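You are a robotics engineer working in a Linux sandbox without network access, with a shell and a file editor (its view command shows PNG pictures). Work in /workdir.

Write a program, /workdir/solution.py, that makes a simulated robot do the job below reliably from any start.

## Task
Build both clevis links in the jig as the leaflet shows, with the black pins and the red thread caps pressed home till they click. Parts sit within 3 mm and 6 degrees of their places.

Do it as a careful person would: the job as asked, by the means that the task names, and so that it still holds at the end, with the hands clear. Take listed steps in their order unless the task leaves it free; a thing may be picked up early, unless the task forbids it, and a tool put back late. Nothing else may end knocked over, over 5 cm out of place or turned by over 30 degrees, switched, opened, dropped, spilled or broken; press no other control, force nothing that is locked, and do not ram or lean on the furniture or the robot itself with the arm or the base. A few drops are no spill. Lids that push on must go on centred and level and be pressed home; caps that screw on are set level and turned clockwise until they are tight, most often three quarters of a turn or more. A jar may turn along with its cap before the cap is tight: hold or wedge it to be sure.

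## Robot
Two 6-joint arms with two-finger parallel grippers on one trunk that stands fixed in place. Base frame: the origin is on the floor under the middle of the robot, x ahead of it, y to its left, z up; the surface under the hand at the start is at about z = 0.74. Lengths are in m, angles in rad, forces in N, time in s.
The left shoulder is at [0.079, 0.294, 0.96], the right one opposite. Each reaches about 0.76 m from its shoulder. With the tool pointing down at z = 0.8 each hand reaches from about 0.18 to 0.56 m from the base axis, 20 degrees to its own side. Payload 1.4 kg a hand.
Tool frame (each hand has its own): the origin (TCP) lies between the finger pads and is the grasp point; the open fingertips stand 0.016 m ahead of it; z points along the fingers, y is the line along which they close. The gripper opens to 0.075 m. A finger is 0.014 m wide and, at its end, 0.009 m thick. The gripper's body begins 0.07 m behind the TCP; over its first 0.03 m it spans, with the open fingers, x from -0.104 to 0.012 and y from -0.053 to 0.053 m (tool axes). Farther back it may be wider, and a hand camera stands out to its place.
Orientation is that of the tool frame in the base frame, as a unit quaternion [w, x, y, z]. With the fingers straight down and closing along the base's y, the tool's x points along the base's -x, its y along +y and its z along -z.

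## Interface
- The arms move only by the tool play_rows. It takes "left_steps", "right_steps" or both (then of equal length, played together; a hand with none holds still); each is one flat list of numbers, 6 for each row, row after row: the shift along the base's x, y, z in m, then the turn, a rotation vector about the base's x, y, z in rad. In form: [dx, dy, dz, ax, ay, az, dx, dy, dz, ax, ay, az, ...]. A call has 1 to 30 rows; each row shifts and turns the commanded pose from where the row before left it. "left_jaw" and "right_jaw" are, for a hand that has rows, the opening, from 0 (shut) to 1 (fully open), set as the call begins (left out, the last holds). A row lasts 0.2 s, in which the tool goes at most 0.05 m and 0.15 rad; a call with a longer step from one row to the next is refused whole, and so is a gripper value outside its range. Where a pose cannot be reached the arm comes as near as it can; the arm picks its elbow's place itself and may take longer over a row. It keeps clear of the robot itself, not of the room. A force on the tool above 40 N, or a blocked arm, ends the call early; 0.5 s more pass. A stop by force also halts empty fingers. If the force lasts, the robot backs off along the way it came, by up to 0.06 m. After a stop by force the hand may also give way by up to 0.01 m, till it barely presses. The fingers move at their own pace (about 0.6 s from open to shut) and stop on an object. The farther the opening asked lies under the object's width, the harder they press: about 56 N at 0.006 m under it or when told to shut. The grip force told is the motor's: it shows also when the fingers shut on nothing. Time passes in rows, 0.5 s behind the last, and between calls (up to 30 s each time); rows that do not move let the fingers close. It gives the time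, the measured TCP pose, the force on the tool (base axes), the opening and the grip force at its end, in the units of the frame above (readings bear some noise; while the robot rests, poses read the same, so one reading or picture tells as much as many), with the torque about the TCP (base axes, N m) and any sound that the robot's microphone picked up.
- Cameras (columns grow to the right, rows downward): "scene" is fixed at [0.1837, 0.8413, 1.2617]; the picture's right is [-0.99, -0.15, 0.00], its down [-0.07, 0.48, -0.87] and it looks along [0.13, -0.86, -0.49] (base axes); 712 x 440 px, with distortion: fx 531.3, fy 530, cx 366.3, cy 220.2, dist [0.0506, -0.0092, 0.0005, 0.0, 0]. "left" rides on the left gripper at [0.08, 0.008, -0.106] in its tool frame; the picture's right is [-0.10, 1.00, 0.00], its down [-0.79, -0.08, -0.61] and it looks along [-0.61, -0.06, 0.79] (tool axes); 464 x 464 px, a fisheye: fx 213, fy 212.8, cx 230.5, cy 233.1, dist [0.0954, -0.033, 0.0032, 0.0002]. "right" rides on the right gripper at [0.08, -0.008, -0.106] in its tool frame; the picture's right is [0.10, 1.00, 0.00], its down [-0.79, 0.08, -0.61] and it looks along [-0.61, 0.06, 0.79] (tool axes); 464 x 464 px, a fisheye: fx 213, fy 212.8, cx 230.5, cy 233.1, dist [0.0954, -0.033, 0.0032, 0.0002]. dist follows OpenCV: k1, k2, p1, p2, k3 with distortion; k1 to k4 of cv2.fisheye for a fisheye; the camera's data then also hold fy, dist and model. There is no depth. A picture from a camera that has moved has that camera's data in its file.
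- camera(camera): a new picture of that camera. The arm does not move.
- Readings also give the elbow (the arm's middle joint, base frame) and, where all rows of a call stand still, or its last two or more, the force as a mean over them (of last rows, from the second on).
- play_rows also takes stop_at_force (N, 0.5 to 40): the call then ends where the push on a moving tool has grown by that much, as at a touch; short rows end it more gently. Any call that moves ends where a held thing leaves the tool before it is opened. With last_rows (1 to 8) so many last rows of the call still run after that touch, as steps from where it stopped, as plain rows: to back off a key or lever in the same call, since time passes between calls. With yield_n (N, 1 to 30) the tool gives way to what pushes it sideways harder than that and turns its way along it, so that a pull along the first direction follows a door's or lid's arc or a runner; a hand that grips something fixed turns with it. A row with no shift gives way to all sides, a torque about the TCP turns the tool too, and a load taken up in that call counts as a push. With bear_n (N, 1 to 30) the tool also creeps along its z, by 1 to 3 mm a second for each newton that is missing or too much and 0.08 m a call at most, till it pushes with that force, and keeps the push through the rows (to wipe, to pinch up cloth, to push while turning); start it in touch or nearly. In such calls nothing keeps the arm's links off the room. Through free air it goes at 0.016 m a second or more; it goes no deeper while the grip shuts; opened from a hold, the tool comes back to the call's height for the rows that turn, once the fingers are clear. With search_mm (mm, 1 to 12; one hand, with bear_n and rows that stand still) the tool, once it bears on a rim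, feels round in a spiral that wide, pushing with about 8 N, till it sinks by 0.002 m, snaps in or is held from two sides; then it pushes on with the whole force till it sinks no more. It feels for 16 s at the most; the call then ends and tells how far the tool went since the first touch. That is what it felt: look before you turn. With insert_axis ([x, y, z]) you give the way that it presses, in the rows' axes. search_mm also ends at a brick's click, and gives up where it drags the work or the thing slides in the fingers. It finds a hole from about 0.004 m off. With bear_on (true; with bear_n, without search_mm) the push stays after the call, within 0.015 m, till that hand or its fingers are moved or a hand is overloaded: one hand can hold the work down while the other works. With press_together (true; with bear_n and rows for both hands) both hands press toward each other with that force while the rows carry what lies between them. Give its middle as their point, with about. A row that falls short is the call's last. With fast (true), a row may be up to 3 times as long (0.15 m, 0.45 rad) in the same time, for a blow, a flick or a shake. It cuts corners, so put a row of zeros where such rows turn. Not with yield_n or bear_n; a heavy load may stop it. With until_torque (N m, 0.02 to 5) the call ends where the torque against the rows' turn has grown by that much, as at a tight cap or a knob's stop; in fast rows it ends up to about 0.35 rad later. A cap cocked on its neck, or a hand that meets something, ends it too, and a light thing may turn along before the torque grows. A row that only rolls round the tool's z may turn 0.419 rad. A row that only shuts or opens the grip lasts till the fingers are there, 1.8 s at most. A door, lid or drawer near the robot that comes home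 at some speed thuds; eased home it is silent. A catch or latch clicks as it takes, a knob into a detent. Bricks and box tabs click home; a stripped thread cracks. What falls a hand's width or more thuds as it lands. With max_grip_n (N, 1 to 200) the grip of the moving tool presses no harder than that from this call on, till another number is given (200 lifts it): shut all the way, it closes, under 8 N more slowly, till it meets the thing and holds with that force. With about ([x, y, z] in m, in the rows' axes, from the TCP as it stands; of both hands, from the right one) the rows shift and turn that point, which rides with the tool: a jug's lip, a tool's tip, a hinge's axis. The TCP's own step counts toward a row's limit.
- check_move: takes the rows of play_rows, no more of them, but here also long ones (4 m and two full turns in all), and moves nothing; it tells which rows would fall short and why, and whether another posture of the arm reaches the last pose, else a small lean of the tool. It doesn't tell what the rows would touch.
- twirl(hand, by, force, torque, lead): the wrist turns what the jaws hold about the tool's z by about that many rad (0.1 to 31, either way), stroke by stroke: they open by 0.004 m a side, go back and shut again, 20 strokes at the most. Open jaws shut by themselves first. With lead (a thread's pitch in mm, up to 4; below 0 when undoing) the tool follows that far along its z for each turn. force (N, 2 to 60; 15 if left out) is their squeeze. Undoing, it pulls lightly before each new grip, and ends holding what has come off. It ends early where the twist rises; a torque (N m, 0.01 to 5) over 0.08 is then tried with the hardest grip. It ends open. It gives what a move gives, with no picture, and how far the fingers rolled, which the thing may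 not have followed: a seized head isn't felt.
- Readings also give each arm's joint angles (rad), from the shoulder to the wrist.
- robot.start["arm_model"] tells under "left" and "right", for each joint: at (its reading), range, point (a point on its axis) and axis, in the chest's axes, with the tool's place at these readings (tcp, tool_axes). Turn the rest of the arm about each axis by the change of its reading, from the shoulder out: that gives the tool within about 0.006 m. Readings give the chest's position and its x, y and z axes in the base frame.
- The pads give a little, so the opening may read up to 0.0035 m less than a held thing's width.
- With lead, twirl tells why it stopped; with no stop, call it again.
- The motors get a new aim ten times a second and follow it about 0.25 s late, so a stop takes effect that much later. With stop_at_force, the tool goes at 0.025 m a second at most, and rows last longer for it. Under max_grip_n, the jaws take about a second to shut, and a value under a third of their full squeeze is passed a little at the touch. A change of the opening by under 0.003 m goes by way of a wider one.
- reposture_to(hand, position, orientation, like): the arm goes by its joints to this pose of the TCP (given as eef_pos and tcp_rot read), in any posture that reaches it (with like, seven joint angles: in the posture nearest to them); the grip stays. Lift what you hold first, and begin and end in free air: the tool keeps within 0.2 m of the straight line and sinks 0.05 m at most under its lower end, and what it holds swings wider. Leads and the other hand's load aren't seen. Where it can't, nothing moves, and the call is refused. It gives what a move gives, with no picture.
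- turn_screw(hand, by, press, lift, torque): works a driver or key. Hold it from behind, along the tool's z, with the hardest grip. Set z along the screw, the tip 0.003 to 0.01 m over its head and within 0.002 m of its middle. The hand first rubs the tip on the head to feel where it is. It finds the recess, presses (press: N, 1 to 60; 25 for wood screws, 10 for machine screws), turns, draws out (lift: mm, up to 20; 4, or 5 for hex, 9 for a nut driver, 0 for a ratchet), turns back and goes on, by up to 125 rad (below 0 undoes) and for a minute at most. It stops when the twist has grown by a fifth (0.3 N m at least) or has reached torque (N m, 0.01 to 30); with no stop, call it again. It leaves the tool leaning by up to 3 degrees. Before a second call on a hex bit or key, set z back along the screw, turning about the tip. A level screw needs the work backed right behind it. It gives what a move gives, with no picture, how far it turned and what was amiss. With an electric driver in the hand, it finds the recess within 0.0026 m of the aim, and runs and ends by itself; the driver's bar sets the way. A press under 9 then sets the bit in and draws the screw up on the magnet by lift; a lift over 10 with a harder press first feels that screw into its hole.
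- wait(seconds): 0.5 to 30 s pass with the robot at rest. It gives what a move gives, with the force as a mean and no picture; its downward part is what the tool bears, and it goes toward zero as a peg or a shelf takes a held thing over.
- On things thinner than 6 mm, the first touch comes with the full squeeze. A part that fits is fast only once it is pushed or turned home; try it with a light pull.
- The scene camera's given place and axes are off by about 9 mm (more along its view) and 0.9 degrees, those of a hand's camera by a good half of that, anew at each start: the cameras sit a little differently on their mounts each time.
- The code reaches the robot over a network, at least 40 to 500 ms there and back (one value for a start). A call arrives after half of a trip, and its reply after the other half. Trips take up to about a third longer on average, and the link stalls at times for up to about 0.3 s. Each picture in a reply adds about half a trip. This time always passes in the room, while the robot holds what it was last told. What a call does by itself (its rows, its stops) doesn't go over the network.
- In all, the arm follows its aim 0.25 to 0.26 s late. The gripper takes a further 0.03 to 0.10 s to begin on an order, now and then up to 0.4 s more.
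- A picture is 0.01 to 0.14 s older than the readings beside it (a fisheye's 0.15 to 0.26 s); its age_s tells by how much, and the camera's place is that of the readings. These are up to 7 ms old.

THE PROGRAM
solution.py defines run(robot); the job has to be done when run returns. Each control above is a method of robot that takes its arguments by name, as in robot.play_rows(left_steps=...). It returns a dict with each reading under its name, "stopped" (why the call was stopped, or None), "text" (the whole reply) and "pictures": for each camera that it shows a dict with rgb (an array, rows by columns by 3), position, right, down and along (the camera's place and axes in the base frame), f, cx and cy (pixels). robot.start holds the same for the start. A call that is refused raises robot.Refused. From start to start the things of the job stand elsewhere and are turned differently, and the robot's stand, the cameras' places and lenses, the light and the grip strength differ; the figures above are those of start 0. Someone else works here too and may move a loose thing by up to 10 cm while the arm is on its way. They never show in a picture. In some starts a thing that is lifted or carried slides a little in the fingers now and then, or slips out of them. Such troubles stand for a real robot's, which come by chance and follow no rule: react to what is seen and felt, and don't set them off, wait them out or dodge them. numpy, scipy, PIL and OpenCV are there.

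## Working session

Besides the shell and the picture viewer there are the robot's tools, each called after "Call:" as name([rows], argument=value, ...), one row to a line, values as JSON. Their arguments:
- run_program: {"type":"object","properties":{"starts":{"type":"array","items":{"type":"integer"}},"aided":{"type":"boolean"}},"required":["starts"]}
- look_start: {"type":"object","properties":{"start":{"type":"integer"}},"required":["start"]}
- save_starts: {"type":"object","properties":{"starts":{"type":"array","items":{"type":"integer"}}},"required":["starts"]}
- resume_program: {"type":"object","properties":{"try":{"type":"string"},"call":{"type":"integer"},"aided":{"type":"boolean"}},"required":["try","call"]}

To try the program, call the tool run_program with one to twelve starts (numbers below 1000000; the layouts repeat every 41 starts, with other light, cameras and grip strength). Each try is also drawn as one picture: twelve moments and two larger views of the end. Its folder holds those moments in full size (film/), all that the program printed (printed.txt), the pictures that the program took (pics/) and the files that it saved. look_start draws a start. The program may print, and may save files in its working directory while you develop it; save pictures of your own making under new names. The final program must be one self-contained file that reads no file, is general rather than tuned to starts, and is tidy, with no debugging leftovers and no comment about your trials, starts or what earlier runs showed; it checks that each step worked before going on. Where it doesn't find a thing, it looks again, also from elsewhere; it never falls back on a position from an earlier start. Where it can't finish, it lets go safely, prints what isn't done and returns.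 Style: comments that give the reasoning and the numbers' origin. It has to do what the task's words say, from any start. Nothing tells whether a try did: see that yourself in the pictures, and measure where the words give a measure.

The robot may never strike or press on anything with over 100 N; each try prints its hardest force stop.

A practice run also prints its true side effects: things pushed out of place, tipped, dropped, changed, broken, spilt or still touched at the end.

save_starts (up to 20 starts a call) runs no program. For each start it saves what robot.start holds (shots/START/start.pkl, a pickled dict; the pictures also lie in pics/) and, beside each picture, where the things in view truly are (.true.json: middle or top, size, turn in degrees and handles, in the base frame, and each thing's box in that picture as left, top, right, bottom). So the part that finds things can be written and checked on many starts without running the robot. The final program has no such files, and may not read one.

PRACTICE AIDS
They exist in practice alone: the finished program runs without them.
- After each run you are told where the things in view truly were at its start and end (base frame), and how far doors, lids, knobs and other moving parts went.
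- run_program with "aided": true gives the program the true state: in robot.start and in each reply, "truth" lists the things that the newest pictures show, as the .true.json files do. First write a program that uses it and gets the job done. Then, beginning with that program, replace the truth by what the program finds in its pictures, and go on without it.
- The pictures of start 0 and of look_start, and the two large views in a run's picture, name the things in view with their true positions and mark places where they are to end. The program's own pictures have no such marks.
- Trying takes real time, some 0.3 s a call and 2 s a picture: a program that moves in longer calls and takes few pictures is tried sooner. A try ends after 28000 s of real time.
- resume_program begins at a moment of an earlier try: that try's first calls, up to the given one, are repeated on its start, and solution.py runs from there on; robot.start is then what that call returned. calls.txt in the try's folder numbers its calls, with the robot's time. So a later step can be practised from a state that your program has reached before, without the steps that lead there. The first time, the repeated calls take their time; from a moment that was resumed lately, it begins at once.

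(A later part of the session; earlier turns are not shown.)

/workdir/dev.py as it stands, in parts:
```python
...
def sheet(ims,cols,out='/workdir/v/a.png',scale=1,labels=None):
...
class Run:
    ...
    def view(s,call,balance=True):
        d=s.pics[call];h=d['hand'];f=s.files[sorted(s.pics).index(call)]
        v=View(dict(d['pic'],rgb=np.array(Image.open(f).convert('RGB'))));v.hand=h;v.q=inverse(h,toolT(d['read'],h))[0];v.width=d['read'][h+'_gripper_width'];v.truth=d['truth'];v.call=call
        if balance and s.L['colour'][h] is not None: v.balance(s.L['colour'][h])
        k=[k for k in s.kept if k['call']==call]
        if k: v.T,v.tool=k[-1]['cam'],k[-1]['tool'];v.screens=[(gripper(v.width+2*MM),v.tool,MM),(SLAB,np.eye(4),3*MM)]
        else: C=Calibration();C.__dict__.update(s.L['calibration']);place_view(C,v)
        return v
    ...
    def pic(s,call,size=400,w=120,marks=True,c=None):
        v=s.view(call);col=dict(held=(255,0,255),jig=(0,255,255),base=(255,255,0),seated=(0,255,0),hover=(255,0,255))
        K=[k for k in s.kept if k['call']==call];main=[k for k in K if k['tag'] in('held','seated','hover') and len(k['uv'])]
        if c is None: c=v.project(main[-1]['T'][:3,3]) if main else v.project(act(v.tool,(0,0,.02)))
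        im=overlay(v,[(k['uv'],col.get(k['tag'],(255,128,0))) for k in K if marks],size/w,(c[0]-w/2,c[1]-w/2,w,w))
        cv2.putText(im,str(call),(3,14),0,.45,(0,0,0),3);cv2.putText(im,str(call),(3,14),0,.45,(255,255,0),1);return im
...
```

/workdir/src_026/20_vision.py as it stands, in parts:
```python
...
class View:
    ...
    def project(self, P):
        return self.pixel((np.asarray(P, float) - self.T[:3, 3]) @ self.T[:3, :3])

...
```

View /workdir/v/a.png

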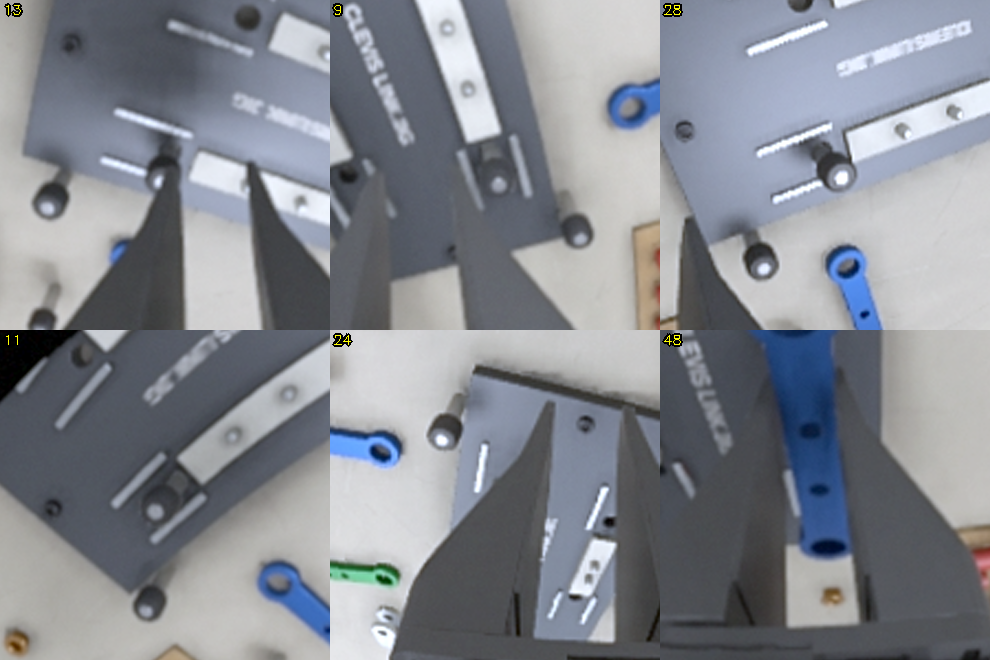

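```bash
cd /workdir; W=170 ./lg 26 125 160 999 ' (held|settle|carry|orient|rack|jig|line_up|advance|BLOCKED|hover|base|lookout|width|SLID\?) |spot ' | head -70
```

```text
 215  475 TROUBLE the blue does not go in
 220  487 TEXT ['stopped in row 2 (left hand): the force on the tool passed its limit at 41 N (the readings are from after the stop); the commanded pose is now the measur
 220  487 TROUBLE again the left arm was stopped: stopped in row 2 (left hand): the force on the tool passed its limit at 41 N (the readings are from after the stop); the
 221  488 TEXT ['stopped in row 2 (left hand): the force on the tool passed its limit at 46 N (the readings are from after the stop); the commanded pose is now the measur
 221  488 TROUBLE again the left arm was stopped: stopped in row 2 (left hand): the force on the tool passed its limit at 46 N (the readings are from after the stop); the
 222  489 TEXT ['stopped in row 2 (left hand): the force on the tool passed its limit at 43 N (the readings are from after the stop); the commanded pose is now the measur
 222  489 TROUBLE again the left arm was stopped: stopped in row 2 (left hand): the force on the tool passed its limit at 43 N (the readings are from after the stop); the
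 222  489 MOVE ('green', 'green', 0) left cost 0.0 w18 [0.51 0.2 0.74] 15/0/0  direct
 224  493 first [ 0.09 -0.57 -0.05 0.21 1.35 -0.83] True
 227  501 REPLAN
 229  506 search green [0.51 0.2 0.74] left ['bush', 'bush', 'bush', 'bush', 'fork', 'fork', 'fork', 'fork', 'pin', 'pin', 'pin', 'cap', 'cap', 'cap', 'cap', 'green']
 229  506 MOVE ('green', 'green', 0) left cost 0.0 w18 [0.48 0.19 0.74] 19/-1/0  direct
 231  514 first [ 1.07 4.28 -0.06 -1.03 0.27 0.02] True
 234  521 REPLAN
 236  526 search green [0.48 0.2 0.74] left ['bush', 'bush', 'bush', 'bush', 'fork', 'fork', 'fork', 'fork', 'pin', 'pin', 'pin', 'cap', 'cap', 'cap', 'cap', 'green']
 236  526 MOVE ('green', 'green', 0) left cost 1.6 w18 [0.47 0.17 0.74] -11/3/11  direct
 238  534 first [ 4.56 2.63 -0.02 1.11 1.08 1.57] True
 241  540 REPLAN
 243  544 search green [0.48 0.17 0.74] left ['bush', 'bush', 'bush', 'bush', 'fork', 'fork', 'fork', 'pin', 'pin', 'pin', 'cap', 'cap', 'cap', 'cap', 'blue', 'green']
 243  544 MOVE ('green', 'green', 0) left cost 1.5 w52 [0.48 0.16 0.74] -60/0/0 ROUGH via [0.46 0.35 0.75]
 245  562 first [-2.24 -3.06 0.03 0.24 -0.02 0.1 ] True
 246  565 TEXT ["left hand out of reach, approached as far as the arm can: row 1 (row 1: the arm can't take that pose from this posture; short by 0.006 m and 0.017 rad)"]
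 262  596 search green [0.46 0.35 0.75] left ['bush', 'bush', 'bush', 'bush', 'fork', 'fork', 'fork', 'pin', 'pin', 'pin', 'cap', 'cap', 'cap', 'cap', 'blue', 'green']
 262  596 MOVE ('green', 'green', 0) left cost 0.0 w18 [0.46 0.35 0.74] -60/-1/0  direct
 264  603 first [ 0.08 -0.81 -0.01 0.77 0.39 -0.22] True
 285  644 press 2 [-0.63 -0.13 -0.21 -0.25 -0.13 0.04] []
 289  649 SEATED m0.89 s0.70 l588 [-0.17 0.54 0.08 -0.84 0.39 0.02] [1.6 1.59]
 289  649 HOME ('green', 'green', 0)
 289  649 MOVE ('bush', 'green', 1) left cost 0.3 w20 [ 0.38 -0.15 0.75] -170/0/-10  direct
 291  654 first [-0.02 1.07 0. -0.2 -0.35 0. ] True
 309  690 GAUGE gap 2.1 tips 5.5 dip 0.90 [-2.21 -0.33 1.71]
 320  713 press 2 [-3.25 1.3 1.79 0.13 0.4 0.04] []
 324  717 SEATED m0.30 s0.20 l81 [ 0.2 0.91 -3.2 -0.43 -0.02 -0. ] [0.5 0.4]
 324  717 PUSH left -120/0/0 9.40
 333  739 press 6 [-4.87 3.34 4.07 0.62 0.42 0.26] []
 334  740 felt 5.31
 336  742 SEATED m0.11 s0.08 l114 [ 0.27 0.35 0.55 -0.22 0.09 -0.02] [0.19 0.14]
 336  742 PUSH left -120/0/0 9.40
 345  762 press 6 [-2.86 2.64 -1.63 -0.11 0.36 0.02] []
 346  764 felt 0.49
 348  766 SEATED m0.09 s0.08 l115 [ 0.22 -0.62 -0.19 0.46 0.06 0.01] [0. 0.17]
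 350  772 SEATED m0.20 s0.12 l123 [ 0.2 0.59 -1.07 -0.14 0.11 0.02] [0. 0.32]
 352  776 SEATED m0.21 s0.15 l82 [-0.07 0.23 -2.7 -0.06 -0.17 0.01] [0.36 0.26]
 354  782 SEATED m0.14 s0.07 l122 [ 0.16 -0.14 -1.54 0.11 -0.08 -0.02] [0.2 0.11]
 356  786 search bush [0.3 0.15 0.76] left ['bush', 'bush', 'bush', 'fork', 'fork', 'fork', 'pin', 'pin', 'pin', 'cap', 'cap', 'cap', 'cap', 'blue', 'bush']
 356  786 MOVE ('bush', 'green', -1) right cost 0.3 w20 [ 0.41 -0.24 0.75] 70/0/0  direct
 359  808 first [-0.66 -0.67 0. 0. -0.01 -0. ] True
 373  834 GAUGE gap -3.8 tips 1.6 dip 0.85 [-0.72 -1.58 -4.91]
 380  849 REGRIP [ 4.26 0. 18.26] 0.00
 383  852 TROUBLE the bush has slipped out
 387  857 SEATED m0.00 s0.00 l0 [0. 0. 0. 0. 0. 0.] [0. 0.1]
 387  857 PUSH right -45/0/0 9.40
 394  873 press 6 [ -1.94 -9.37 -11.67 -2.13 0.35 -0.1 ] []
 395  875 felt -11.27
 397  877 SEATED m0.52 s0.65 l117 [-1.68 0.42 1.05 -0.11 -1.75 -0.02] [1.14 1.17]
 397  877 PUSH right -45/0/0 9.40
 404  893 press 6 [ 0.14 -2.85 -2.54 -0.88 0.18 -0.02] []
 405  894 felt -1.46
 407  896 SEATED m0.53 s0.63 l112 [-1.67 1.17 -0.34 -0.65 -1.44 -0.03] [1.16 1.14]
 409  900 SEATED m0.50 s0.71 l118 [1.16 0.12 0.42 0.57 0.69 0.02] [1.21 1.19]
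 411  905 SEATED m0.30 s0.31 l118 [ 1.14 0.8 -1.09 -1. 0.19 -0.01] [0.57 0.61]
 413  911 SEATED m0.52 s0.61 l117 [-1.53 0.98 -0.4 -0.55 -1.59 -0.02] [1.13 1.14]
 415  914 search bush [0.31 0.05 0.76] right ['bush', 'bush', 'fork', 'fork', 'fork', 'pin', 'pin', 'cap', 'cap', 'cap', 'cap', 'blue', 'bush', 'pin']
 417  931 search bush [ 0.36 -0.09 0.76] right ['bush', 'bush', 'fork', 'fork', 'fork', 'pin', 'pin', 'cap', 'cap', 'cap', 'blue', 'bush', 'pin', 'cap']
 419  938 search bush [ 0.41 -0.24 0.76] right ['bush', 'bush', 'fork', 'fork', 'fork', 'pin', 'pin', 'cap', 'cap', 'cap', 'blue', 'bush', 'pin', 'cap']
 421  947 search bush [0.31 0.05 0.76] right ['bush', 'bush', 'fork', 'fork', 'fork', 'pin', 'pin', 'cap', 'cap', 'cap', 'blue', 'bush', 'pin', 'cap']
 423  960 search bush [0.31 0.05 0.76] right ['bush', 'bush', 'fork', 'fork', 'fork', 'pin', 'pin', 'cap', 'cap', 'cap', 'blue', 'bush', 'pin', 'cap']
 423  960 MOVE ('bush', 'green', 1) right cost 0.0 w20 [ 0.29 -0.28 0.75] -60/0/0  direct
 425  980 first [ 2.23 0.51 0. 0.05 -0.02 -0. ] True
 440 1010 GAUGE gap -3.3 tips 1.4 dip 0.83 [-0.54 -0.76 -4.42]
```

```bash
cd /workdir; W=170 ./lg 26 143 0 999 ' (held|settle|carry|orient|rack|jig|line_up|advance|hover|base|lookout|width|SLID\?|GAUGE|press|felt|search|SEATED|PUSH) |spot ' | head -90
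```

```text
  30   47 found ['blue', 'green', 'bush', 'bush', 'bush', 'bush', 'fork', 'fork', 'fork', 'fork', 'pin', 'pin', 'pin', 'pin', 'cap', 'cap', 'cap', 'cap']
  30   47 MOVE ('blue', 'blue', 0) left cost 0.3 w18 [0.45 0.41 0.74] 20/1/1  direct
  33   83 first [ 1.03 -1.18 -0. -1.7 -0.31 0.13] True
  56  124 HOME ('blue', 'blue', 0)
  56  124 MOVE ('pin', 'blue', 1) right cost 6.8 w17 [ 0.65 -0.04 0.76] 3/0/35  via [0.54 0. 0.75]
  59  141 first [ 1.64 0.08 -0.15 0.23 -0.5 0.21] True
  79  178 MOVE ('green', 'green', 0) left cost 3.9 w25 [0.63 0.01 0.74] -64/0/45  direct
  82  187 first [ 1.64 -1.27 -0.02 -0.39 -0.44 0.69] True
  91  204 TROUBLE the green does not lie in the fingers as it should
 100  219 MOVE ('green', 'green', 0) left cost 5.0 w25 [0.65 0.01 0.74] -55/7/39  direct
 102  233 first [-1.53 -1.08 -0.03 0.36 -0.34 0.28] True
 111  252 TROUBLE the green does not lie in the fingers as it should
 118  262 MOVE ('green', 'green', 0) right cost 5.0 w25 [0.67 0.02 0.74] 46/0/44  direct
 121  286 first [ 1.42 5.36 0. 0.36 -1.85 1.16] True
 121  286 REPLAN
 121  286 MOVE ('green', 'green', 0) right cost 6.7 w25 [0.67 0.02 0.74] 47/-8/39  direct
 123  302 first [ 0.38 1.74 -0. 0.29 -0.96 0.59] True
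 132  324 TROUBLE the fingers did not get the green
 137  334 NO MOVE green [('green', 'green', 0)] [array([[ 0.15, -0.99, -0.01, 0.7 ], [ 0.99, 0.15, 0. , 0.01], [ 0. , -0.01, 1. , 0.74]])]
 186  644 NO MOVE green [('green', 'green', 0)] [array([[ 0.15, -0.99, -0. , 0.7 ], [ 0.99, 0.15, 0. , 0.01], [-0. , -0. , 1. , 0.74]])]
 237  945 MOVE ('fork', 'blue', 1) right cost 14.5 w12 [0.69 0.03 0.76] -88/31/-14  via [ 0.34 -0.15 0.75]
 240  981 first [0. 0. 0. 0. 0. 0.] False
 240  981 REPLAN
 242  988 NO MOVE green [('green', 'green', 0)] [array([[ 0.12, -0.99, -0.03, 0.7 ], [ 0.99, 0.12, -0.01, 0.01], [ 0.02, -0.02, 1. , 0.74]])]
 291 1272 MOVE ('bush', 'blue', -1) right cost 0.3 w20 [ 0.44 -0.25 0.75] -80/0/0  direct
 294 1286 first [ 1.51 -0.49 0. 0.04 -0.02 0. ] True
 319 1328 HOME ('bush', 'blue', -1)
 319 1328 MOVE ('bush', 'blue', 1) right cost 0.5 w20 [ 0.55 -0.3 0.75] 90/0/20  direct
 321 1334 first [ 0.07 0.01 0. 0.01 -0. 0. ] True
 352 1390 HOME ('bush', 'blue', 1)
 352 1390 MOVE ('fork', 'blue', 1) left cost 0.3 w24 [0.36 0.27 0.75] -67/0/1  direct
 355 1400 first [ 0.46 -0.2 0.06 -0.14 -0.2 -1.76] True
 384 1453 HOME ('fork', 'blue', 1)
 384 1453 MOVE ('fork', 'blue', -1) left cost 0.5 w24 [0.49 0.24 0.75] 82/1/18  direct
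 386 1458 first [ 1.52 4.53 -0.02 -0.09 -0.83 0.1 ] True
 420 1526 HOME ('fork', 'blue', -1)
 420 1526 MOVE ('pin', 'blue', -1) right cost 0.0 w17 [ 0.32 -0.2 0.76] 0/0/0  direct
 422 1531 first [-0.35 1.26 0. -0.44 -0.49 0. ] True
 450 1583 TEXT ['heard: snap']
 453 1587 HOME ('pin', 'blue', -1)
 453 1587 MOVE ('pin', 'blue', 1) left cost 0.4 w17 [0.55 0.12 0.76] -130/0/-10  direct
 456 1596 first [ 0.29 2.05 -0. -0.42 0.51 0. ] True
 480 1644 TEXT ['heard: snap']
 483 1648 HOME ('pin', 'blue', 1)
 483 1648 MOVE ('cap', 'blue', -1) right cost 1.3 w16 [ 0.55 -0.19 0.76] -7/0/13  direct
 486 1657 first [-3.6 0.99 -0.01 -0.01 -0.15 -1.94] True
 517 1714 TEXT ['heard: snap']
 520 1718 HOME ('cap', 'blue', -1)
 520 1718 MOVE ('cap', 'blue', 1) right cost 7.0 w22 [ 0.55 -0.15 0.76] 81/-1/10  via [0.52 0.05 0.75]
 522 1746 first [-1.3 0.11 -0. -0.02 0.16 0.96] True
 542 1782 MOVE ('cap', 'blue', 1) left cost 1.3 w16 [0.52 0.05 0.75] -60/0/12  direct
 545 1791 first [ 0.97 -0.22 -0. 0.08 0.04 -0.12] True
 585 1866 TEXT ['heard: snap']
 587 1870 HOME ('cap', 'blue', 1)
 587 1870 NO MOVE green [('green', 'green', 0)] [array([[ 0.16, -0.99, -0.01, 0.7 ], [ 0.99, 0.16, 0.02, 0.01], [-0.02, -0.02, 1. , 0.74]])]
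 591 1893 UNDONE [('green', 'green', 0), ('bush', 'green', 1), ('bush', 'green', -1), ('fork', 'green', 1), ('fork', 'green', -1), ('pin', 'green', 1), ('pin', 'green', -
```

```bash
cd /workdir; export OMP_NUM_THREADS=1; W=170 ./lg 26 143 79 137 'rack|spot|orient' | head -70; python3 - <<'E'
exec(open('/workdir/dev.py').read())
R=Run(26,143)
cs=[c for c in sorted(R.pics) if 80<c<140];print(cs)
sheet([R.pic(c,330,260,True) for c in (82,85,91,105,111,126)],3)
E
```

```text
  79  178 MOVE ('green', 'green', 0) left cost 3.9 w25 [0.63 0.01 0.74] -64/0/45  direct
  80  183 lookout -64/0/45 parallax 48 steep 45
  82  187 first [ 1.64 -1.27 -0.02 -0.39 -0.44 0.69] True
  85  194 hover [ 1.52 -0.89 -1.87 -0.59 -0.39 -0.47] m0.94 s0.71 l454
  85  194 hover [-0.01 -2.37 1.07 0.01 -0.14 -0.13] m0.66 s0.43 l269
  88  201 settle [-1.02 0.68 -1.8 ] 0.80
  89  203 width 24.50 25.20 [ 2.03 -0. 0.5 0. 0.06 -0. ]
  91  204 held [-0.52 0.06 -0.11 0.01 0.39 -0.14] m0.45 s0.37 l203
  91  204 SLID? [-4.38 5.19 2.29 -4.46 -1.24 -5.56] m0.45>0.46 s0.37>0.38
  91  204 TROUBLE the green does not lie in the fingers as it should
 100  219 search green [0.64 0.01 0.74] left ['bush', 'bush', 'bush', 'bush', 'fork', 'fork', 'fork', 'fork', 'pin', 'pin', 'pin', 'cap', 'cap', 'cap', 'cap', 'pin', 'gre
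 100  219 MOVE ('green', 'green', 0) left cost 5.0 w25 [0.65 0.01 0.74] -55/7/39  direct
 100  219 lookout -45/0/50 parallax 46 steep 49
 102  233 first [-1.53 -1.08 -0.03 0.36 -0.34 0.28] True
 105  241 hover [ 1.68 -0.52 -1.64 -0.33 -0.45 -0.39] m0.94 s0.69 l476
 105  241 hover [ 0.68 -2.07 -0.38 -0.03 -0.19 -0.08] m0.80 s0.50 l300
 108  249 settle [-0.91 0.35 -1.46] 0.54
 109  250 width 23.20 25.20 [ 1.5 -0. 0.54 0. 0.37 -0. ]
 111  252 held [-0.03 0.03 0.48 -0.27 0.94 0.26] m0.40 s0.38 l222
 111  252 SLID? [ 0.75 0.19 2.51 -0.96 2.84 0.45] m0.40>0.43 s0.38>0.38
 111  252 TROUBLE the green does not lie in the fingers as it should
 113  255 TEXT ['stopped in row 5 (left hand): the held thing left the tool; the commanded pose is now the measured one']
 113  255 TROUBLE again the left arm was stopped: stopped in row 5 (left hand): the held thing left the tool; the commanded pose is now the measured one
 118  262 search green [0.64 0.06 0.77] left ['bush', 'bush', 'bush', 'bush', 'fork', 'fork', 'fork', 'fork', 'pin', 'pin', 'pin', 'cap', 'cap', 'cap', 'cap', 'pin', 'gre
 118  262 MOVE ('green', 'green', 0) right cost 5.0 w25 [0.67 0.02 0.74] 46/0/44  direct
 119  282 lookout 45/0/50 parallax 45 steep 49
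 121  286 first [ 1.42 5.36 0. 0.36 -1.85 1.16] True
 121  286 REPLAN
 121  286 MOVE ('green', 'green', 0) right cost 6.7 w25 [0.67 0.02 0.74] 47/-8/39  direct
 121  286 lookout 45/0/50 parallax 40 steep 49
 123  302 first [ 0.38 1.74 -0. 0.29 -0.96 0.59] True
 126  310 hover [ 0.59 0.12 -0.47 0.07 -0.62 0.27] m0.99 s0.74 l395
 126  310 hover [-1.47 0.85 -0.1 -0.15 -0.18 0.05] m0.92 s0.61 l346
 129  318 settle [-2.72 -1.52 -1.63] -0.17
 131  322 settle [-0.18 -0.19 -1.67] -0.17
 132  324 width 0.00 25.20 [ 1.25 0. 1.1 -0. -0.05 -0. ]
 132  324 TROUBLE the fingers did not get the green
 137  334 search green [0.67 0.02 0.74] right ['bush', 'bush', 'bush', 'bush', 'fork', 'fork', 'fork', 'fork', 'pin', 'pin', 'pin', 'cap', 'cap', 'cap', 'cap', 'green', '
 137  334 NO MOVE green [('green', 'green', 0)] [array([[ 0.15, -0.99, -0.01, 0.7 ], [ 0.99, 0.15, 0. , 0.01], [ 0. , -0.01, 1. , 0.74]])]
[82, 85, 91, 100, 102, 105, 111, 118, 121, 123, 126, 137, 139]
```

View /workdir/v/a.png

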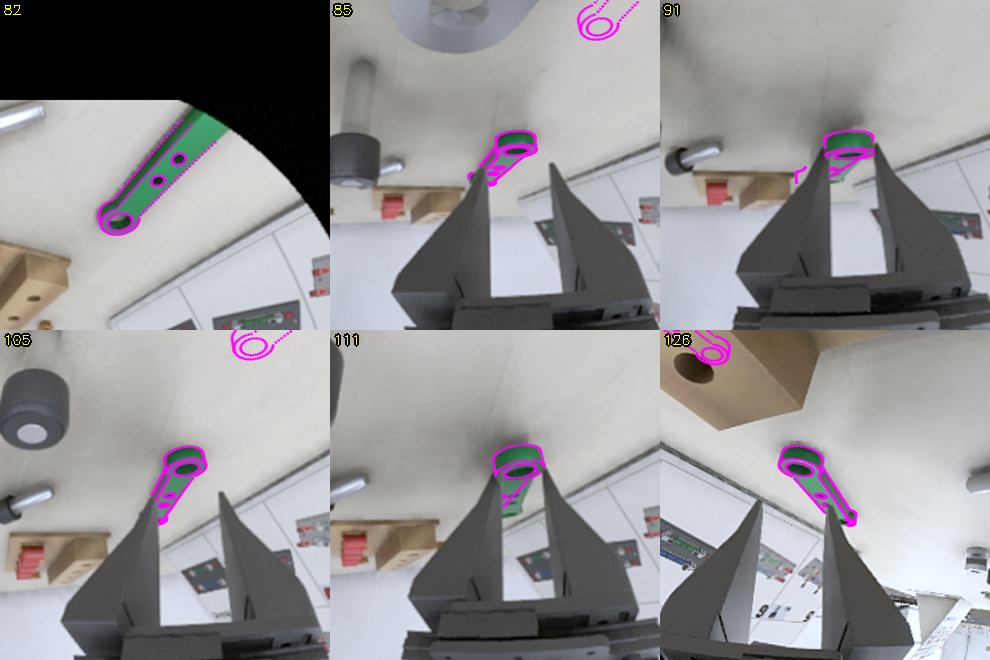

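```bash
cd /workdir; for f in runs/0{17,18,19,20,21,22,23,24,25,26}_start*/log.txt; do [ -f $f ] && awk -v f=$(echo $f | cut -d/ -f2) '/ MOVE /{ if(m!="") print f": "m" => "o; m="";o=""; if($0~/ w25 / || $0~/ROUGH/){m=$0} ; next} m!="" && /(TROUBLE|HOME|STUCK|REPLAN|BLOCKED|NO MOVE)/{o=o" "$3" "$6" "$7" "$8";"} END{if(m!="") print f": "m" => "o}' $f; done | sed "s/[()',]//g; s/  */ /g" | cut -c1-210
```

```text
017_start20: 53 105 MOVE green green 0 right cost 5.3 w25 [0.63 0.01 0.74] 55/-6/50 direct => HOME 0 ;
017_start27: 54 113 MOVE green green 0 left cost 2.2 w25 [0.43 0.03 0.74] -150/0/0 direct => HOME 0 ;
017_start3: 69 144 MOVE green green 0 left cost 3.3 w25 [0.64 0.06 0.74] -56/-1/45 direct => HOME 0 ;
018_start19: 60 152 MOVE green green 0 left cost 3.0 w25 [0.61 0.15 0.74] -67/1/30 direct => HOME 0 ;
019_start11: 78 154 MOVE green green 0 right cost 7.0 w25 [0.44 0.09 0.74] 65/13/45 direct => TROUBLE arm was stopped:;
019_start11: 97 192 MOVE green green 0 right cost 8.3 w25 [0.44 0.07 0.74] 93/13/44 direct => TROUBLE did not get;
019_start11: 112 230 MOVE green green 0 left cost 6.6 w25 [0.44 0.04 0.74] 22/6/1 direct => HOME 0 ;
019_start14: 53 108 MOVE green green 0 right cost 3.3 w25 [0.46 0.06 0.74] -65/0/0 direct => HOME 0 ;
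019_start19: 69 138 MOVE green green 0 left cost 3.0 w25 [0.61 0.15 0.74] -68/0/30 direct => HOME 0 ;
019_start20: 83 166 MOVE green green 0 right cost 5.0 w25 [0.63 0.01 0.74] 55/-7/45 direct => HOME 0 ;
019_start3: 78 164 MOVE green green 0 left cost 3.3 w25 [0.63 0.06 0.74] -56/0/45 direct => HOME 0 ;
020_start0: 53 110 MOVE green green 0 left cost 2.8 w25 [0.43 0.27 0.74] -110/1/-15 direct => HOME 0 ;
020_start11: 56 107 MOVE green green 0 left cost 4.9 w25 [0.49 0.1 0.74] 47/-7/38 direct => TROUBLE arm fell short;
020_start11: 79 160 MOVE green green 0 left cost 4.1 w25 [0.49 0.1 0.74] -123/0/-15 direct => HOME 0 ;
020_start14: 59 114 MOVE green green 0 right cost 3.8 w25 [0.46 0.06 0.74] -75/-7/-15 direct => HOME 0 ;
020_start25: 57 109 MOVE green green 0 left cost 3.4 w25 [0.4 0.37 0.74] 49/-5/2 direct => BLOCKED 8.19] [-0.7 -0.71; BLOCKED 7.94] [-0.58 -0.82; BLOCKED 0.95 12.37] [-0.6; HOME 0 ;
020_start27: 51 104 MOVE green green 0 left cost 2.7 w25 [0.42 0.03 0.74] -161/0/-15 direct => HOME 0 ;
020_start38: 58 116 MOVE green green 0 left cost 2.7 w25 [0.5 0.28 0.74] 91/1/-15 direct => HOME 0 ;
022_start41: 75 138 MOVE green green 0 left cost 3.3 w25 [0.41 0.22 0.74] 55/0/-15 direct => TROUBLE does not lie; TROUBLE left arm was;
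022_start41: 92 166 MOVE green green 0 left cost 3.7 w25 [0.41 0.22 0.74] -123/-6/1 direct => HOME 0 ;
022_start51: 60 104 MOVE green green 0 left cost 5.0 w25 [0.67 0.04 0.74] -63/6/44 direct => HOME 0 ;
022_start55: 76 151 MOVE green green 0 left cost 3.0 w25 [0.44 0. 0.74] -155/0/-15 direct => TROUBLE arm fell short;
022_start55: 108 206 MOVE green green 0 left cost 3.6 w25 [0.44 0.01 0.74] 39/-8/1 direct => HOME 0 ;
022_start60: 56 96 MOVE green green 0 left cost 3.1 w25 [0.61 0.16 0.74] -77/-1/38 direct => HOME 0 ;
022_start66: 57 100 MOVE green green 0 left cost 4.4 w25 [0.4 0.37 0.74] 49/-5/2 direct => HOME 0 ;
022_start79: 72 140 MOVE green green 0 left cost 3.2 w25 [0.33 0.35 0.74] 25/0/-15 direct => HOME 0 ;
025_start107: 77 146 MOVE green green 0 left cost 4.4 w25 [0.4 0.37 0.74] 39/-5/-13 direct => HOME 0 ;
025_start120: 76 167 MOVE green green 0 left cost 3.1 w25 [0.47 0.04 0.74] 85/0/-35 direct => HOME 0 ;
025_start58: 30 40 MOVE blue blue 0 left cost 2.9 w25 [0.63 0.35 0.74] 53/0/30 direct => HOME 0 ;
025_start82: 51 104 MOVE green green 0 left cost 3.8 w25 [0.43 0.27 0.74] -100/1/-34 direct => HOME 0 ;
025_start92: 58 106 MOVE green green 0 left cost 5.2 w25 [0.67 0.04 0.74] -64/6/49 direct => BLOCKED 9.59] [-0.96 -0.27; TROUBLE arm was stopped:;
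025_start92: 116 208 MOVE green green 0 left cost 3.5 w25 [0.38 0.06 0.76] -61/-3/37 direct => HOME 0 ;
025_start92: 602 1142 MOVE pin blue -1 right cost 3.0 w37 [ 0.62 -0.1 0.75] -40/0/45 ROUGH via [ 0.38 -0.22 0.75] => 
025_start96: 76 151 MOVE green green 0 left cost 3.1 w25 [0.42 0.03 0.74] 55/0/-35 direct => HOME 0 ;
025_start96: 321 579 MOVE fork green -1 left cost 3.6 w66 [0.19 0.31 0.75] -10/0/-35 ROUGH via [0.38 0.22 0.75] => 
026_start125: 243 544 MOVE green green 0 left cost 1.5 w52 [0.48 0.16 0.74] -60/0/0 ROUGH via [0.46 0.35 0.75] => 
026_start126: 60 119 MOVE green green 0 left cost 3.3 w25 [0.63 0.07 0.74] -55/0/45 direct => HOME 0 ;
026_start134: 52 124 MOVE green green 0 right cost 4.1 w25 [0.49 0.09 0.74] -73/-1/-35 direct => HOME 0 ;
026_start136: 65 132 MOVE green green 0 left cost 2.5 w25 [0.62 0.29 0.74] -54/-1/30 direct => HOME 0 ;
026_start143: 79 178 MOVE green green 0 left cost 3.9 w25 [0.63 0.01 0.74] -64/0/45 direct => TROUBLE does not lie;
026_start143: 100 219 MOVE green green 0 left cost 5.0 w25 [0.65 0.01 0.74] -55/7/39 direct => TROUBLE does not lie; TROUBLE left arm was;
026_start143: 118 262 MOVE green green 0 right cost 5.0 w25 [0.67 0.02 0.74] 46/0/44 direct => REPLAN ;
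026_start143: 121 286 MOVE green green 0 right cost 6.7 w25 [0.67 0.02 0.74] 47/-8/39 direct => TROUBLE did not get;
026_start150: 58 119 MOVE green green 0 left cost 3.4 w25 [0.42 0.03 0.74] 19/-1/0 direct => STUCK 0 8.62 ;
026_start150: 108 208 MOVE green green 0 left cost 23.6 w25 [0.21 0.1 0.77] 64/-6/-33 via [0.37 0.07 0.74] => TROUBLE arm was stopped:;
026_start150: 124 260 MOVE green green 0 right cost 4.6 w25 [0.35 0.08 0.74] 86/6/0 direct => HOME 0 ;
```

```bash
cd /workdir; W=170 ./lg 26 135 0 999 ' (held|settle|carry|orient|rack|jig|line_up|advance|hover|base|lookout|width|SLID\?|GAUGE|press|felt|search|SEATED|PUSH|first) |spot |snap' | head -60
```

```text
  30   42 found ['blue', 'green', 'bush', 'bush', 'bush', 'bush', 'fork', 'fork', 'fork', 'fork', 'pin', 'pin', 'pin', 'pin', 'cap', 'cap', 'cap', 'cap']
  30   42 MOVE ('blue', 'blue', 0) right cost 0.0 w18 [ 0.41 -0.11 0.74] 62/0/0  direct
  51  102 HOME ('blue', 'blue', 0)
  51  102 MOVE ('green', 'green', 0) left cost 0.3 w18 [0.43 0.08 0.74] -48/-1/1  direct
  79  149 HOME ('green', 'green', 0)
  79  149 MOVE ('bush', 'green', -1) right cost 0.3 w20 [ 0.36 -0.35 0.75] -60/0/0  direct
 111  203 HOME ('bush', 'green', -1)
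 111  203 MOVE ('bush', 'green', 1) right cost 0.0 w20 [ 0.51 -0.42 0.75] -30/0/0  direct
 134  247 MOVE ('bush', 'green', 1) right cost 2.4 w20 [ 0.21 -0.29 0.75] 60/0/-10  direct
 165  299 HOME ('bush', 'green', 1)
 165  299 MOVE ('bush', 'blue', 1) right cost 2.7 w20 [ 0.19 -0.12 0.75] -20/0/-10  direct
 196  348 HOME ('bush', 'blue', 1)
 196  348 MOVE ('bush', 'blue', -1) right cost 9.5 w20 [ 0.37 -0. 0.76] 48/10/-5  via [0.42 0. 0.75]
 198  360 REPLAN
 205  382 MOVE ('bush', 'blue', -1) left cost 0.1 w20 [0.38 0.02 0.76] -100/0/0  direct
 215  405 TROUBLE the fingers do not get down to the bush
 220  415 MOVE ('bush', 'blue', -1) right cost 1.2 w20 [0.38 0.01 0.75] 0/0/20  direct
 226  432 REPLAN
 228  435 MOVE ('bush', 'blue', -1) right cost 0.3 w20 [0.38 0. 0.76] 50/0/10  direct
 230  442 REPLAN
 236  456 NO MOVE bush [('bush', 'blue', -1)] [array([[ 1. , 0. , 0. , 0.38], [-0. , -1. , 0.01, 0.01], [ 0. , -0.01, -1. , 0.75]])]
 290  687 NO MOVE bush [('bush', 'blue', -1)] [array([[ 1. , 0. , 0.01, 0.38], [-0. , -1. , 0.02, 0.01], [ 0.01, -0.02, -1. , 0.75]])]
 342  950 NO MOVE bush [('bush', 'blue', -1)] [array([[ 1. , 0. , 0. , 0.38], [-0. , -1. , 0.02, 0. ], [ 0. , -0.02, -1. , 0.75]])]
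 392 1185 MOVE ('fork', 'green', 1) left cost 0.0 w24 [0.48 0.21 0.75] -84/-1/2  direct
 423 1244 HOME ('fork', 'green', 1)
 423 1244 MOVE ('fork', 'green', -1) left cost 0.1 w24 [0.42 0.17 0.75] 82/-1/8  direct
 461 1318 HOME ('fork', 'green', -1)
 461 1318 MOVE ('fork', 'blue', 1) left cost 0.3 w24 [0.26 0.16 0.75] -102/2/1  direct
 499 1386 HOME ('fork', 'blue', 1)
 499 1386 MOVE ('pin', 'green', 1) right cost 0.3 w17 [ 0.24 -0.41 0.76] -70/0/-1  direct
 531 1441 HOME ('pin', 'green', 1)
 531 1441 MOVE ('pin', 'blue', 1) right cost 0.0 w17 [ 0.26 -0.29 0.76] 20/0/0  direct
 564 1495 HOME ('pin', 'blue', 1)
 564 1495 MOVE ('pin', 'green', -1) right cost 5.8 w17 [ 0.51 -0.35 0.75] 2/0/8  via [0.44 0. 0.75]
 582 1531 MOVE ('pin', 'green', -1) right cost 1.5 w17 [0.44 0. 0.75] 120/0/44  direct
 617 1594 HOME ('pin', 'green', -1)
 617 1594 MOVE ('cap', 'green', -1) right cost 1.5 w16 [ 0.41 -0.31 0.76] 0/0/11  direct
 646 1642 HOME ('cap', 'green', -1)
 646 1642 MOVE ('cap', 'green', 1) right cost 6.3 w16 [ 0.41 -0.26 0.76] 0/0/0  via [ 0.34 -0.24 0.75]
 664 1700 MOVE ('cap', 'blue', 1) right cost 0.8 w16 [ 0.34 -0.24 0.75] 90/0/0  direct
 698 1760 HOME ('cap', 'blue', 1)
 698 1760 MOVE ('cap', 'green', 1) right cost 6.3 w16 [ 0.41 -0.22 0.76] 1/0/0  via [ 0.34 -0.24 0.75]
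 720 1828 MOVE ('cap', 'green', 1) right cost 0.8 w16 [ 0.34 -0.24 0.75] 90/0/0  direct
 752 1881 HOME ('cap', 'green', 1)
 752 1881 NO MOVE bush [('bush', 'blue', -1)] [array([[ 1. , 0. , 0. , 0.38], [-0. , -1. , 0.01, 0. ], [ 0. , -0.01, -1. , 0.75]])]
 802 2078 NO MOVE bush [('bush', 'blue', -1)] [array([[ 1. , 0. , 0.01, 0.38], [-0. , -1. , 0.02, 0.01], [ 0.01, -0.02, -1. , 0.75]])]
 813 2123 UNDONE [('bush', 'blue', -1), ('fork', 'blue', -1), ('pin', 'blue', -1), ('cap', 'blue', -1)]
```

```bash
cd /workdir; export OMP_NUM_THREADS=1; cat exp/t62.py; W=170 ./lg 26 135 111 238 ' (settle|carry|orient|rack|jig|line_up|advance|base|SLID\?|GAUGE|press|felt|SEATED|PUSH) |spot (pin|fork|cap)|snap' | awk '$1<136||$1>=196' | head -70; python3 - <<'E'
exec(open('/workdir/dev.py').read())
R=Run(26,135)
cs=[c for c in sorted(R.pics) if 196<c<238];print(cs)
P=np.array([.378,.009,.745])
sheet([R.pic(c,250,110,True,R.view(c).project(P)) for c in cs[:12]],4)
E
```

```text
# state of the world at a snapshot of a run
exec(open('/workdir/dev.py').read())
exec('def ypr'+open('/workdir/exp/rec.py').read().split('def ypr')[1].split('REC=')[0])
def world_at(n,st,call):
    R=Run(n,st);W=World.__new__(World);s=[s for s in R.L['snap'] if s['call']<=call][-1]
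    W.calibration=Calibration();W.calibration.__dict__.update(R.L['calibration']);W.table=R.L['world']['table'];W.walls=find_walls(W.table);W.hints={k:[] for k in SHAPES}
    W.calibration.x=s['x'];W.loose=[Part(k,T) for k,T,f in s['loose']];W.seated={k:Part(k[0],T) for k,T in s['seated'].items()};W.rack=R.L['world']['rack'];return W
def margins(W,room,hand,T,opening):
    q,slack=W.calibration.joints(hand,T);opening=opening+np.zeros(len(T));tips,body=fingers(T,opening),act(T,BODY)
    return np.c_[slack*100,(2.75-q[:,2])*100,gap_to_robot(hand,T,q,opening)/MM,room.gap(room.tight,tips)/MM,room.gap(room.wide,body)/MM]
def near_miss(W,room,kind,way,picking,n=6):
    g=GRIPS[kind];held=(g.turns@g.G[:,None]).reshape(-1,4,4);width=np.repeat(g.width,len(g.turns));T=way[-1]@held
    lean=np.arccos(np.clip(-T[:,2,2],-1,1))/DEG;ok=lean<70;held,width,T,lean=held[ok],width[ok],T[ok],lean[ok];wide=width+spare(kind,way[-1])
    for hand in HANDS:
        poses=[(T,wide),(T,width+.003),((lifted(T),width+.003) if picking else (raised(T,.02),wide))]+([(T@HOVER,wide)] if picking else [(X@held,width) for X in way[:-1]])
        M=np.array([margins(W,room,hand,P,o) for P,o in poses]);m=M.min(0);sc=((m-(3,3,3,.3,2))*(1,1,1,4,1)).min(1)
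        print(hand,'slack elbow robot tight wide')
        last=None;k=0
        for j in np.argsort(-sc):
            s=ypr(T[j])
            if s!=last: print('  ',s,'w%.0f'%(width[j]/MM),'lean %.0f'%lean[j],m[j].round(1),M[:,j].argmin(0),(inv(held[j])[:3,3]/MM).round(1));k+=1
            last=s
            if k>=n: break
def reading(R,call,hand):
    t=[t for c,_,k,t in R.L['texts'] if c<=call][-1];g=lambda key:np.array(eval([l for l in t.split('\n') if l.startswith(hand+key)][0].split(': ')[1]))
    return inverse(hand,pose(g('_eef_pos'),q2R(g('_tcp_rot'))))[0],float(g('_gripper_width')),g('_force')
def nearest(n,st,call,hand):
    R=Run(n,st);W=world_at(n,st,call);q,w,F=reading(R,call,hand);T=W.calibration.tool(hand,q);print(n,st,call,ypr(T),T[:3,3]/MM,w,F)
    tb=grid(T[0,3]+np.arange(-.15,.15,.002),T[1,3]+np.arange(-.15,.15,.002),TABLE).reshape(-1,3)
    for name,P in [('table',tb)]+[([k for k,s in dict(SHAPES,jig=JIG,rack=RACK).items() if s is sh][0],act(X,skin(sh))) for sh,X in W.things() if np.linalg.norm(X[:3,3]-T[:3,3])<.25]:
        P=act(inv(T),P)/MM;y=np.abs(P[:,1])-w/MM/2;thick=np.interp(-P[:,2],(-16,15,44),(4,9,22))
        ok=(y>-1)&(y<thick+1)&(P[:,2]<5)&(P[:,0]<6)&(P[:,2]>-70)
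        if ok.any():
            Q=P[ok];d=(-5-(16-Q[:,2])*1.38-Q[:,0])/1.7;j=d.argmin()
            if d[j]<8: print('    finger',name,'gap to hull',d[j].round(1),Q[j],y[ok][j].round(1))
        d=np.linalg.norm(P-np.clip(P,(-104,-53,-100),(12,53,-68)),axis=1);j=d.argmin()
        if d[j]<15: print('    body',name,d[j].round(1),P[j])
        d=np.linalg.norm(P[:,None]-fingers(np.eye(4),w)/MM,axis=2).min(1);j=d.argmin()
        if d[j]<4: print('    tip',name,d[j].round(1),P[j])
 111  203 HOME ('bush', 'green', -1)
 111  203 MOVE ('bush', 'green', 1) right cost 0.0 w20 [ 0.51 -0.42 0.75] -30/0/0  direct
 111  203 lookout 0/0/20 parallax 40 steep 36
 113  209 first [ 1.54 0.02 0. 0.18 0. -0. ] True
 116  215 hover [-0.11 -0.16 0.24 0.14 0.01 0. ] m0.99 s0.69 l146
 116  215 hover [-0.56 -2.16 1.31 0.05 -0.25 0. ] m0.87 s0.70 l136
 126  235 width 17.90 20.00 [1.82 0. 1.53 0. 0.45 0. ]
 128  237 held [ 0.5 -0.23 0.6 -0.04 -0.79 -0.06] m0.65 s0.51 l137
 129  241 TEXT ['heard: thud', 'stopped in row 14 (right hand): the held thing left the tool; the commanded pose is now the measured one']
 129  241 TROUBLE the right arm was stopped: stopped in row 14 (right hand): the held thing left the tool; the commanded pose is now the measured one
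 134  247 spot bush [377.33 3.18 748. ] c1.00 m0.67 s0.59 False
 134  247 spot bush [463.33 -70.82 748. ] c0.38 m0.04 s0.02 False
 134  247 search bush [ 0.41 -0.1 0.82] right ['bush', 'bush', 'fork', 'fork', 'fork', 'fork', 'pin', 'pin', 'pin', 'cap', 'cap', 'cap', 'cap', 'pin', 'bush']
 134  247 MOVE ('bush', 'green', 1) right cost 2.4 w20 [ 0.21 -0.29 0.75] 60/0/-10  direct
 134  247 lookout 60/0/-20 parallax 44 steep 27
 196  348 HOME ('bush', 'blue', 1)
 196  348 MOVE ('bush', 'blue', -1) right cost 9.5 w20 [ 0.37 -0. 0.76] 48/10/-5  via [0.42 0. 0.75]
 196  348 lookout 30/0/10 parallax 42 steep 31
 198  360 spot bush [377.72 5.47 748. ] c0.93 m0.54 s0.64 False
 198  360 first [0. 0. 0. 0. 0. 0.] False
 198  360 REPLAN
 200  364 spot bush [375.72 3.47 748. ] c0.98 m0.53 s0.60 False
 200  364 search bush [ 0.37 -0. 0.76] right ['fork', 'fork', 'fork', 'fork', 'pin', 'pin', 'pin', 'cap', 'cap', 'cap', 'cap', 'pin', 'bush']
 202  372 search bush [ 0.37 -0. 0.76] right ['fork', 'fork', 'fork', 'pin', 'pin', 'pin', 'cap', 'cap', 'cap', 'cap', 'pin', 'bush', 'fork']
 205  382 spot bush [375.72 7.47 748. ] c0.93 m0.51 s0.52 False
 205  382 search bush [ 0.37 -0. 0.76] left ['fork', 'fork', 'fork', 'pin', 'pin', 'pin', 'cap', 'cap', 'cap', 'cap', 'pin', 'fork', 'bush']
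 205  382 MOVE ('bush', 'blue', -1) left cost 0.1 w20 [0.38 0.02 0.76] -100/0/0  direct
 205  382 lookout -105/0/0 parallax 34 steep 7
 207  390 first [ -0.2 -13.71 -0.01 -0.06 0.01 -0. ] True
 210  394 hover [ 0.03 0.32 -2.33 -0.09 0.02 0. ] m0.79 s0.73 l138
 210  394 hover [ 0.86 5.84 -10.37 -0.2 0.06 -0. ] m0.79 s0.61 l119
 215  405 TROUBLE the fingers do not get down to the bush
 220  415 spot bush [377.66 6.35 748. ] c0.99 m0.57 s0.58 False
 220  415 search bush [0.38 0. 0.76] left ['fork', 'fork', 'fork', 'pin', 'pin', 'pin', 'cap', 'cap', 'cap', 'cap', 'pin', 'fork', 'bush']
 220  415 MOVE ('bush', 'blue', -1) right cost 1.2 w20 [0.38 0.01 0.75] 0/0/20  direct
 221  424 lookout 0/0/20 parallax 41 steep 29
 223  427 first [0. 0. 0. 0. 0. 0.] True
 226  432 hover [-1.18 -3.49 -0.44 0.71 -0.17 0. ] m0.46 s0.55 l151
 226  432 hover [ 0.78 -1.62 -1.05 -0.01 0.31 -0. ] m0.38 s0.38 l126
 226  432 REPLAN
 228  435 spot bush [376.5 3.89 748. ] c0.90 m0.80 s0.62 False
 228  435 search bush [0.38 0.01 0.75] right ['fork', 'fork', 'fork', 'pin', 'pin', 'pin', 'cap', 'cap', 'cap', 'cap', 'pin', 'bush', 'fork']
 228  435 MOVE ('bush', 'blue', -1) right cost 0.3 w20 [0.38 0. 0.76] 50/0/10  direct
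 228  435 lookout 60/0/20 parallax 39 steep 29
 230  442 spot bush [379.12 4.23 748. ] c0.98 m0.60 s0.57 False
 230  442 first [0. 0. 0. 0. 0. 0.] False
 230  442 REPLAN
 232  446 search bush [0.38 0. 0.76] right ['fork', 'fork', 'fork', 'pin', 'pin', 'pin', 'cap', 'cap', 'cap', 'cap', 'pin', 'fork', 'bush']
 234  450 search bush [0.38 0. 0.76] right ['fork', 'fork', 'fork', 'pin', 'pin', 'pin', 'cap', 'cap', 'cap', 'cap', 'pin', 'fork', 'bush']
 236  456 search bush [0.38 0. 0.76] right ['fork', 'fork', 'fork', 'pin', 'pin', 'pin', 'cap', 'cap', 'cap', 'cap', 'pin', 'fork', 'bush']
 236  456 NO MOVE bush [('bush', 'blue', -1)] [array([[ 1. , 0. , 0. , 0.38], [-0. , -1. , 0.01, 0.01], [ 0. , -0.01, -1. , 0.75]])]
 238  473 search bush [ 0.37 -0. 0.76] right ['fork', 'fork', 'fork', 'pin', 'pin', 'pin', 'cap', 'cap', 'cap', 'cap', 'pin', 'fork', 'bush']
[198, 200, 202, 205, 207, 210, 220, 223, 226, 228, 230, 232, 234, 236]
```

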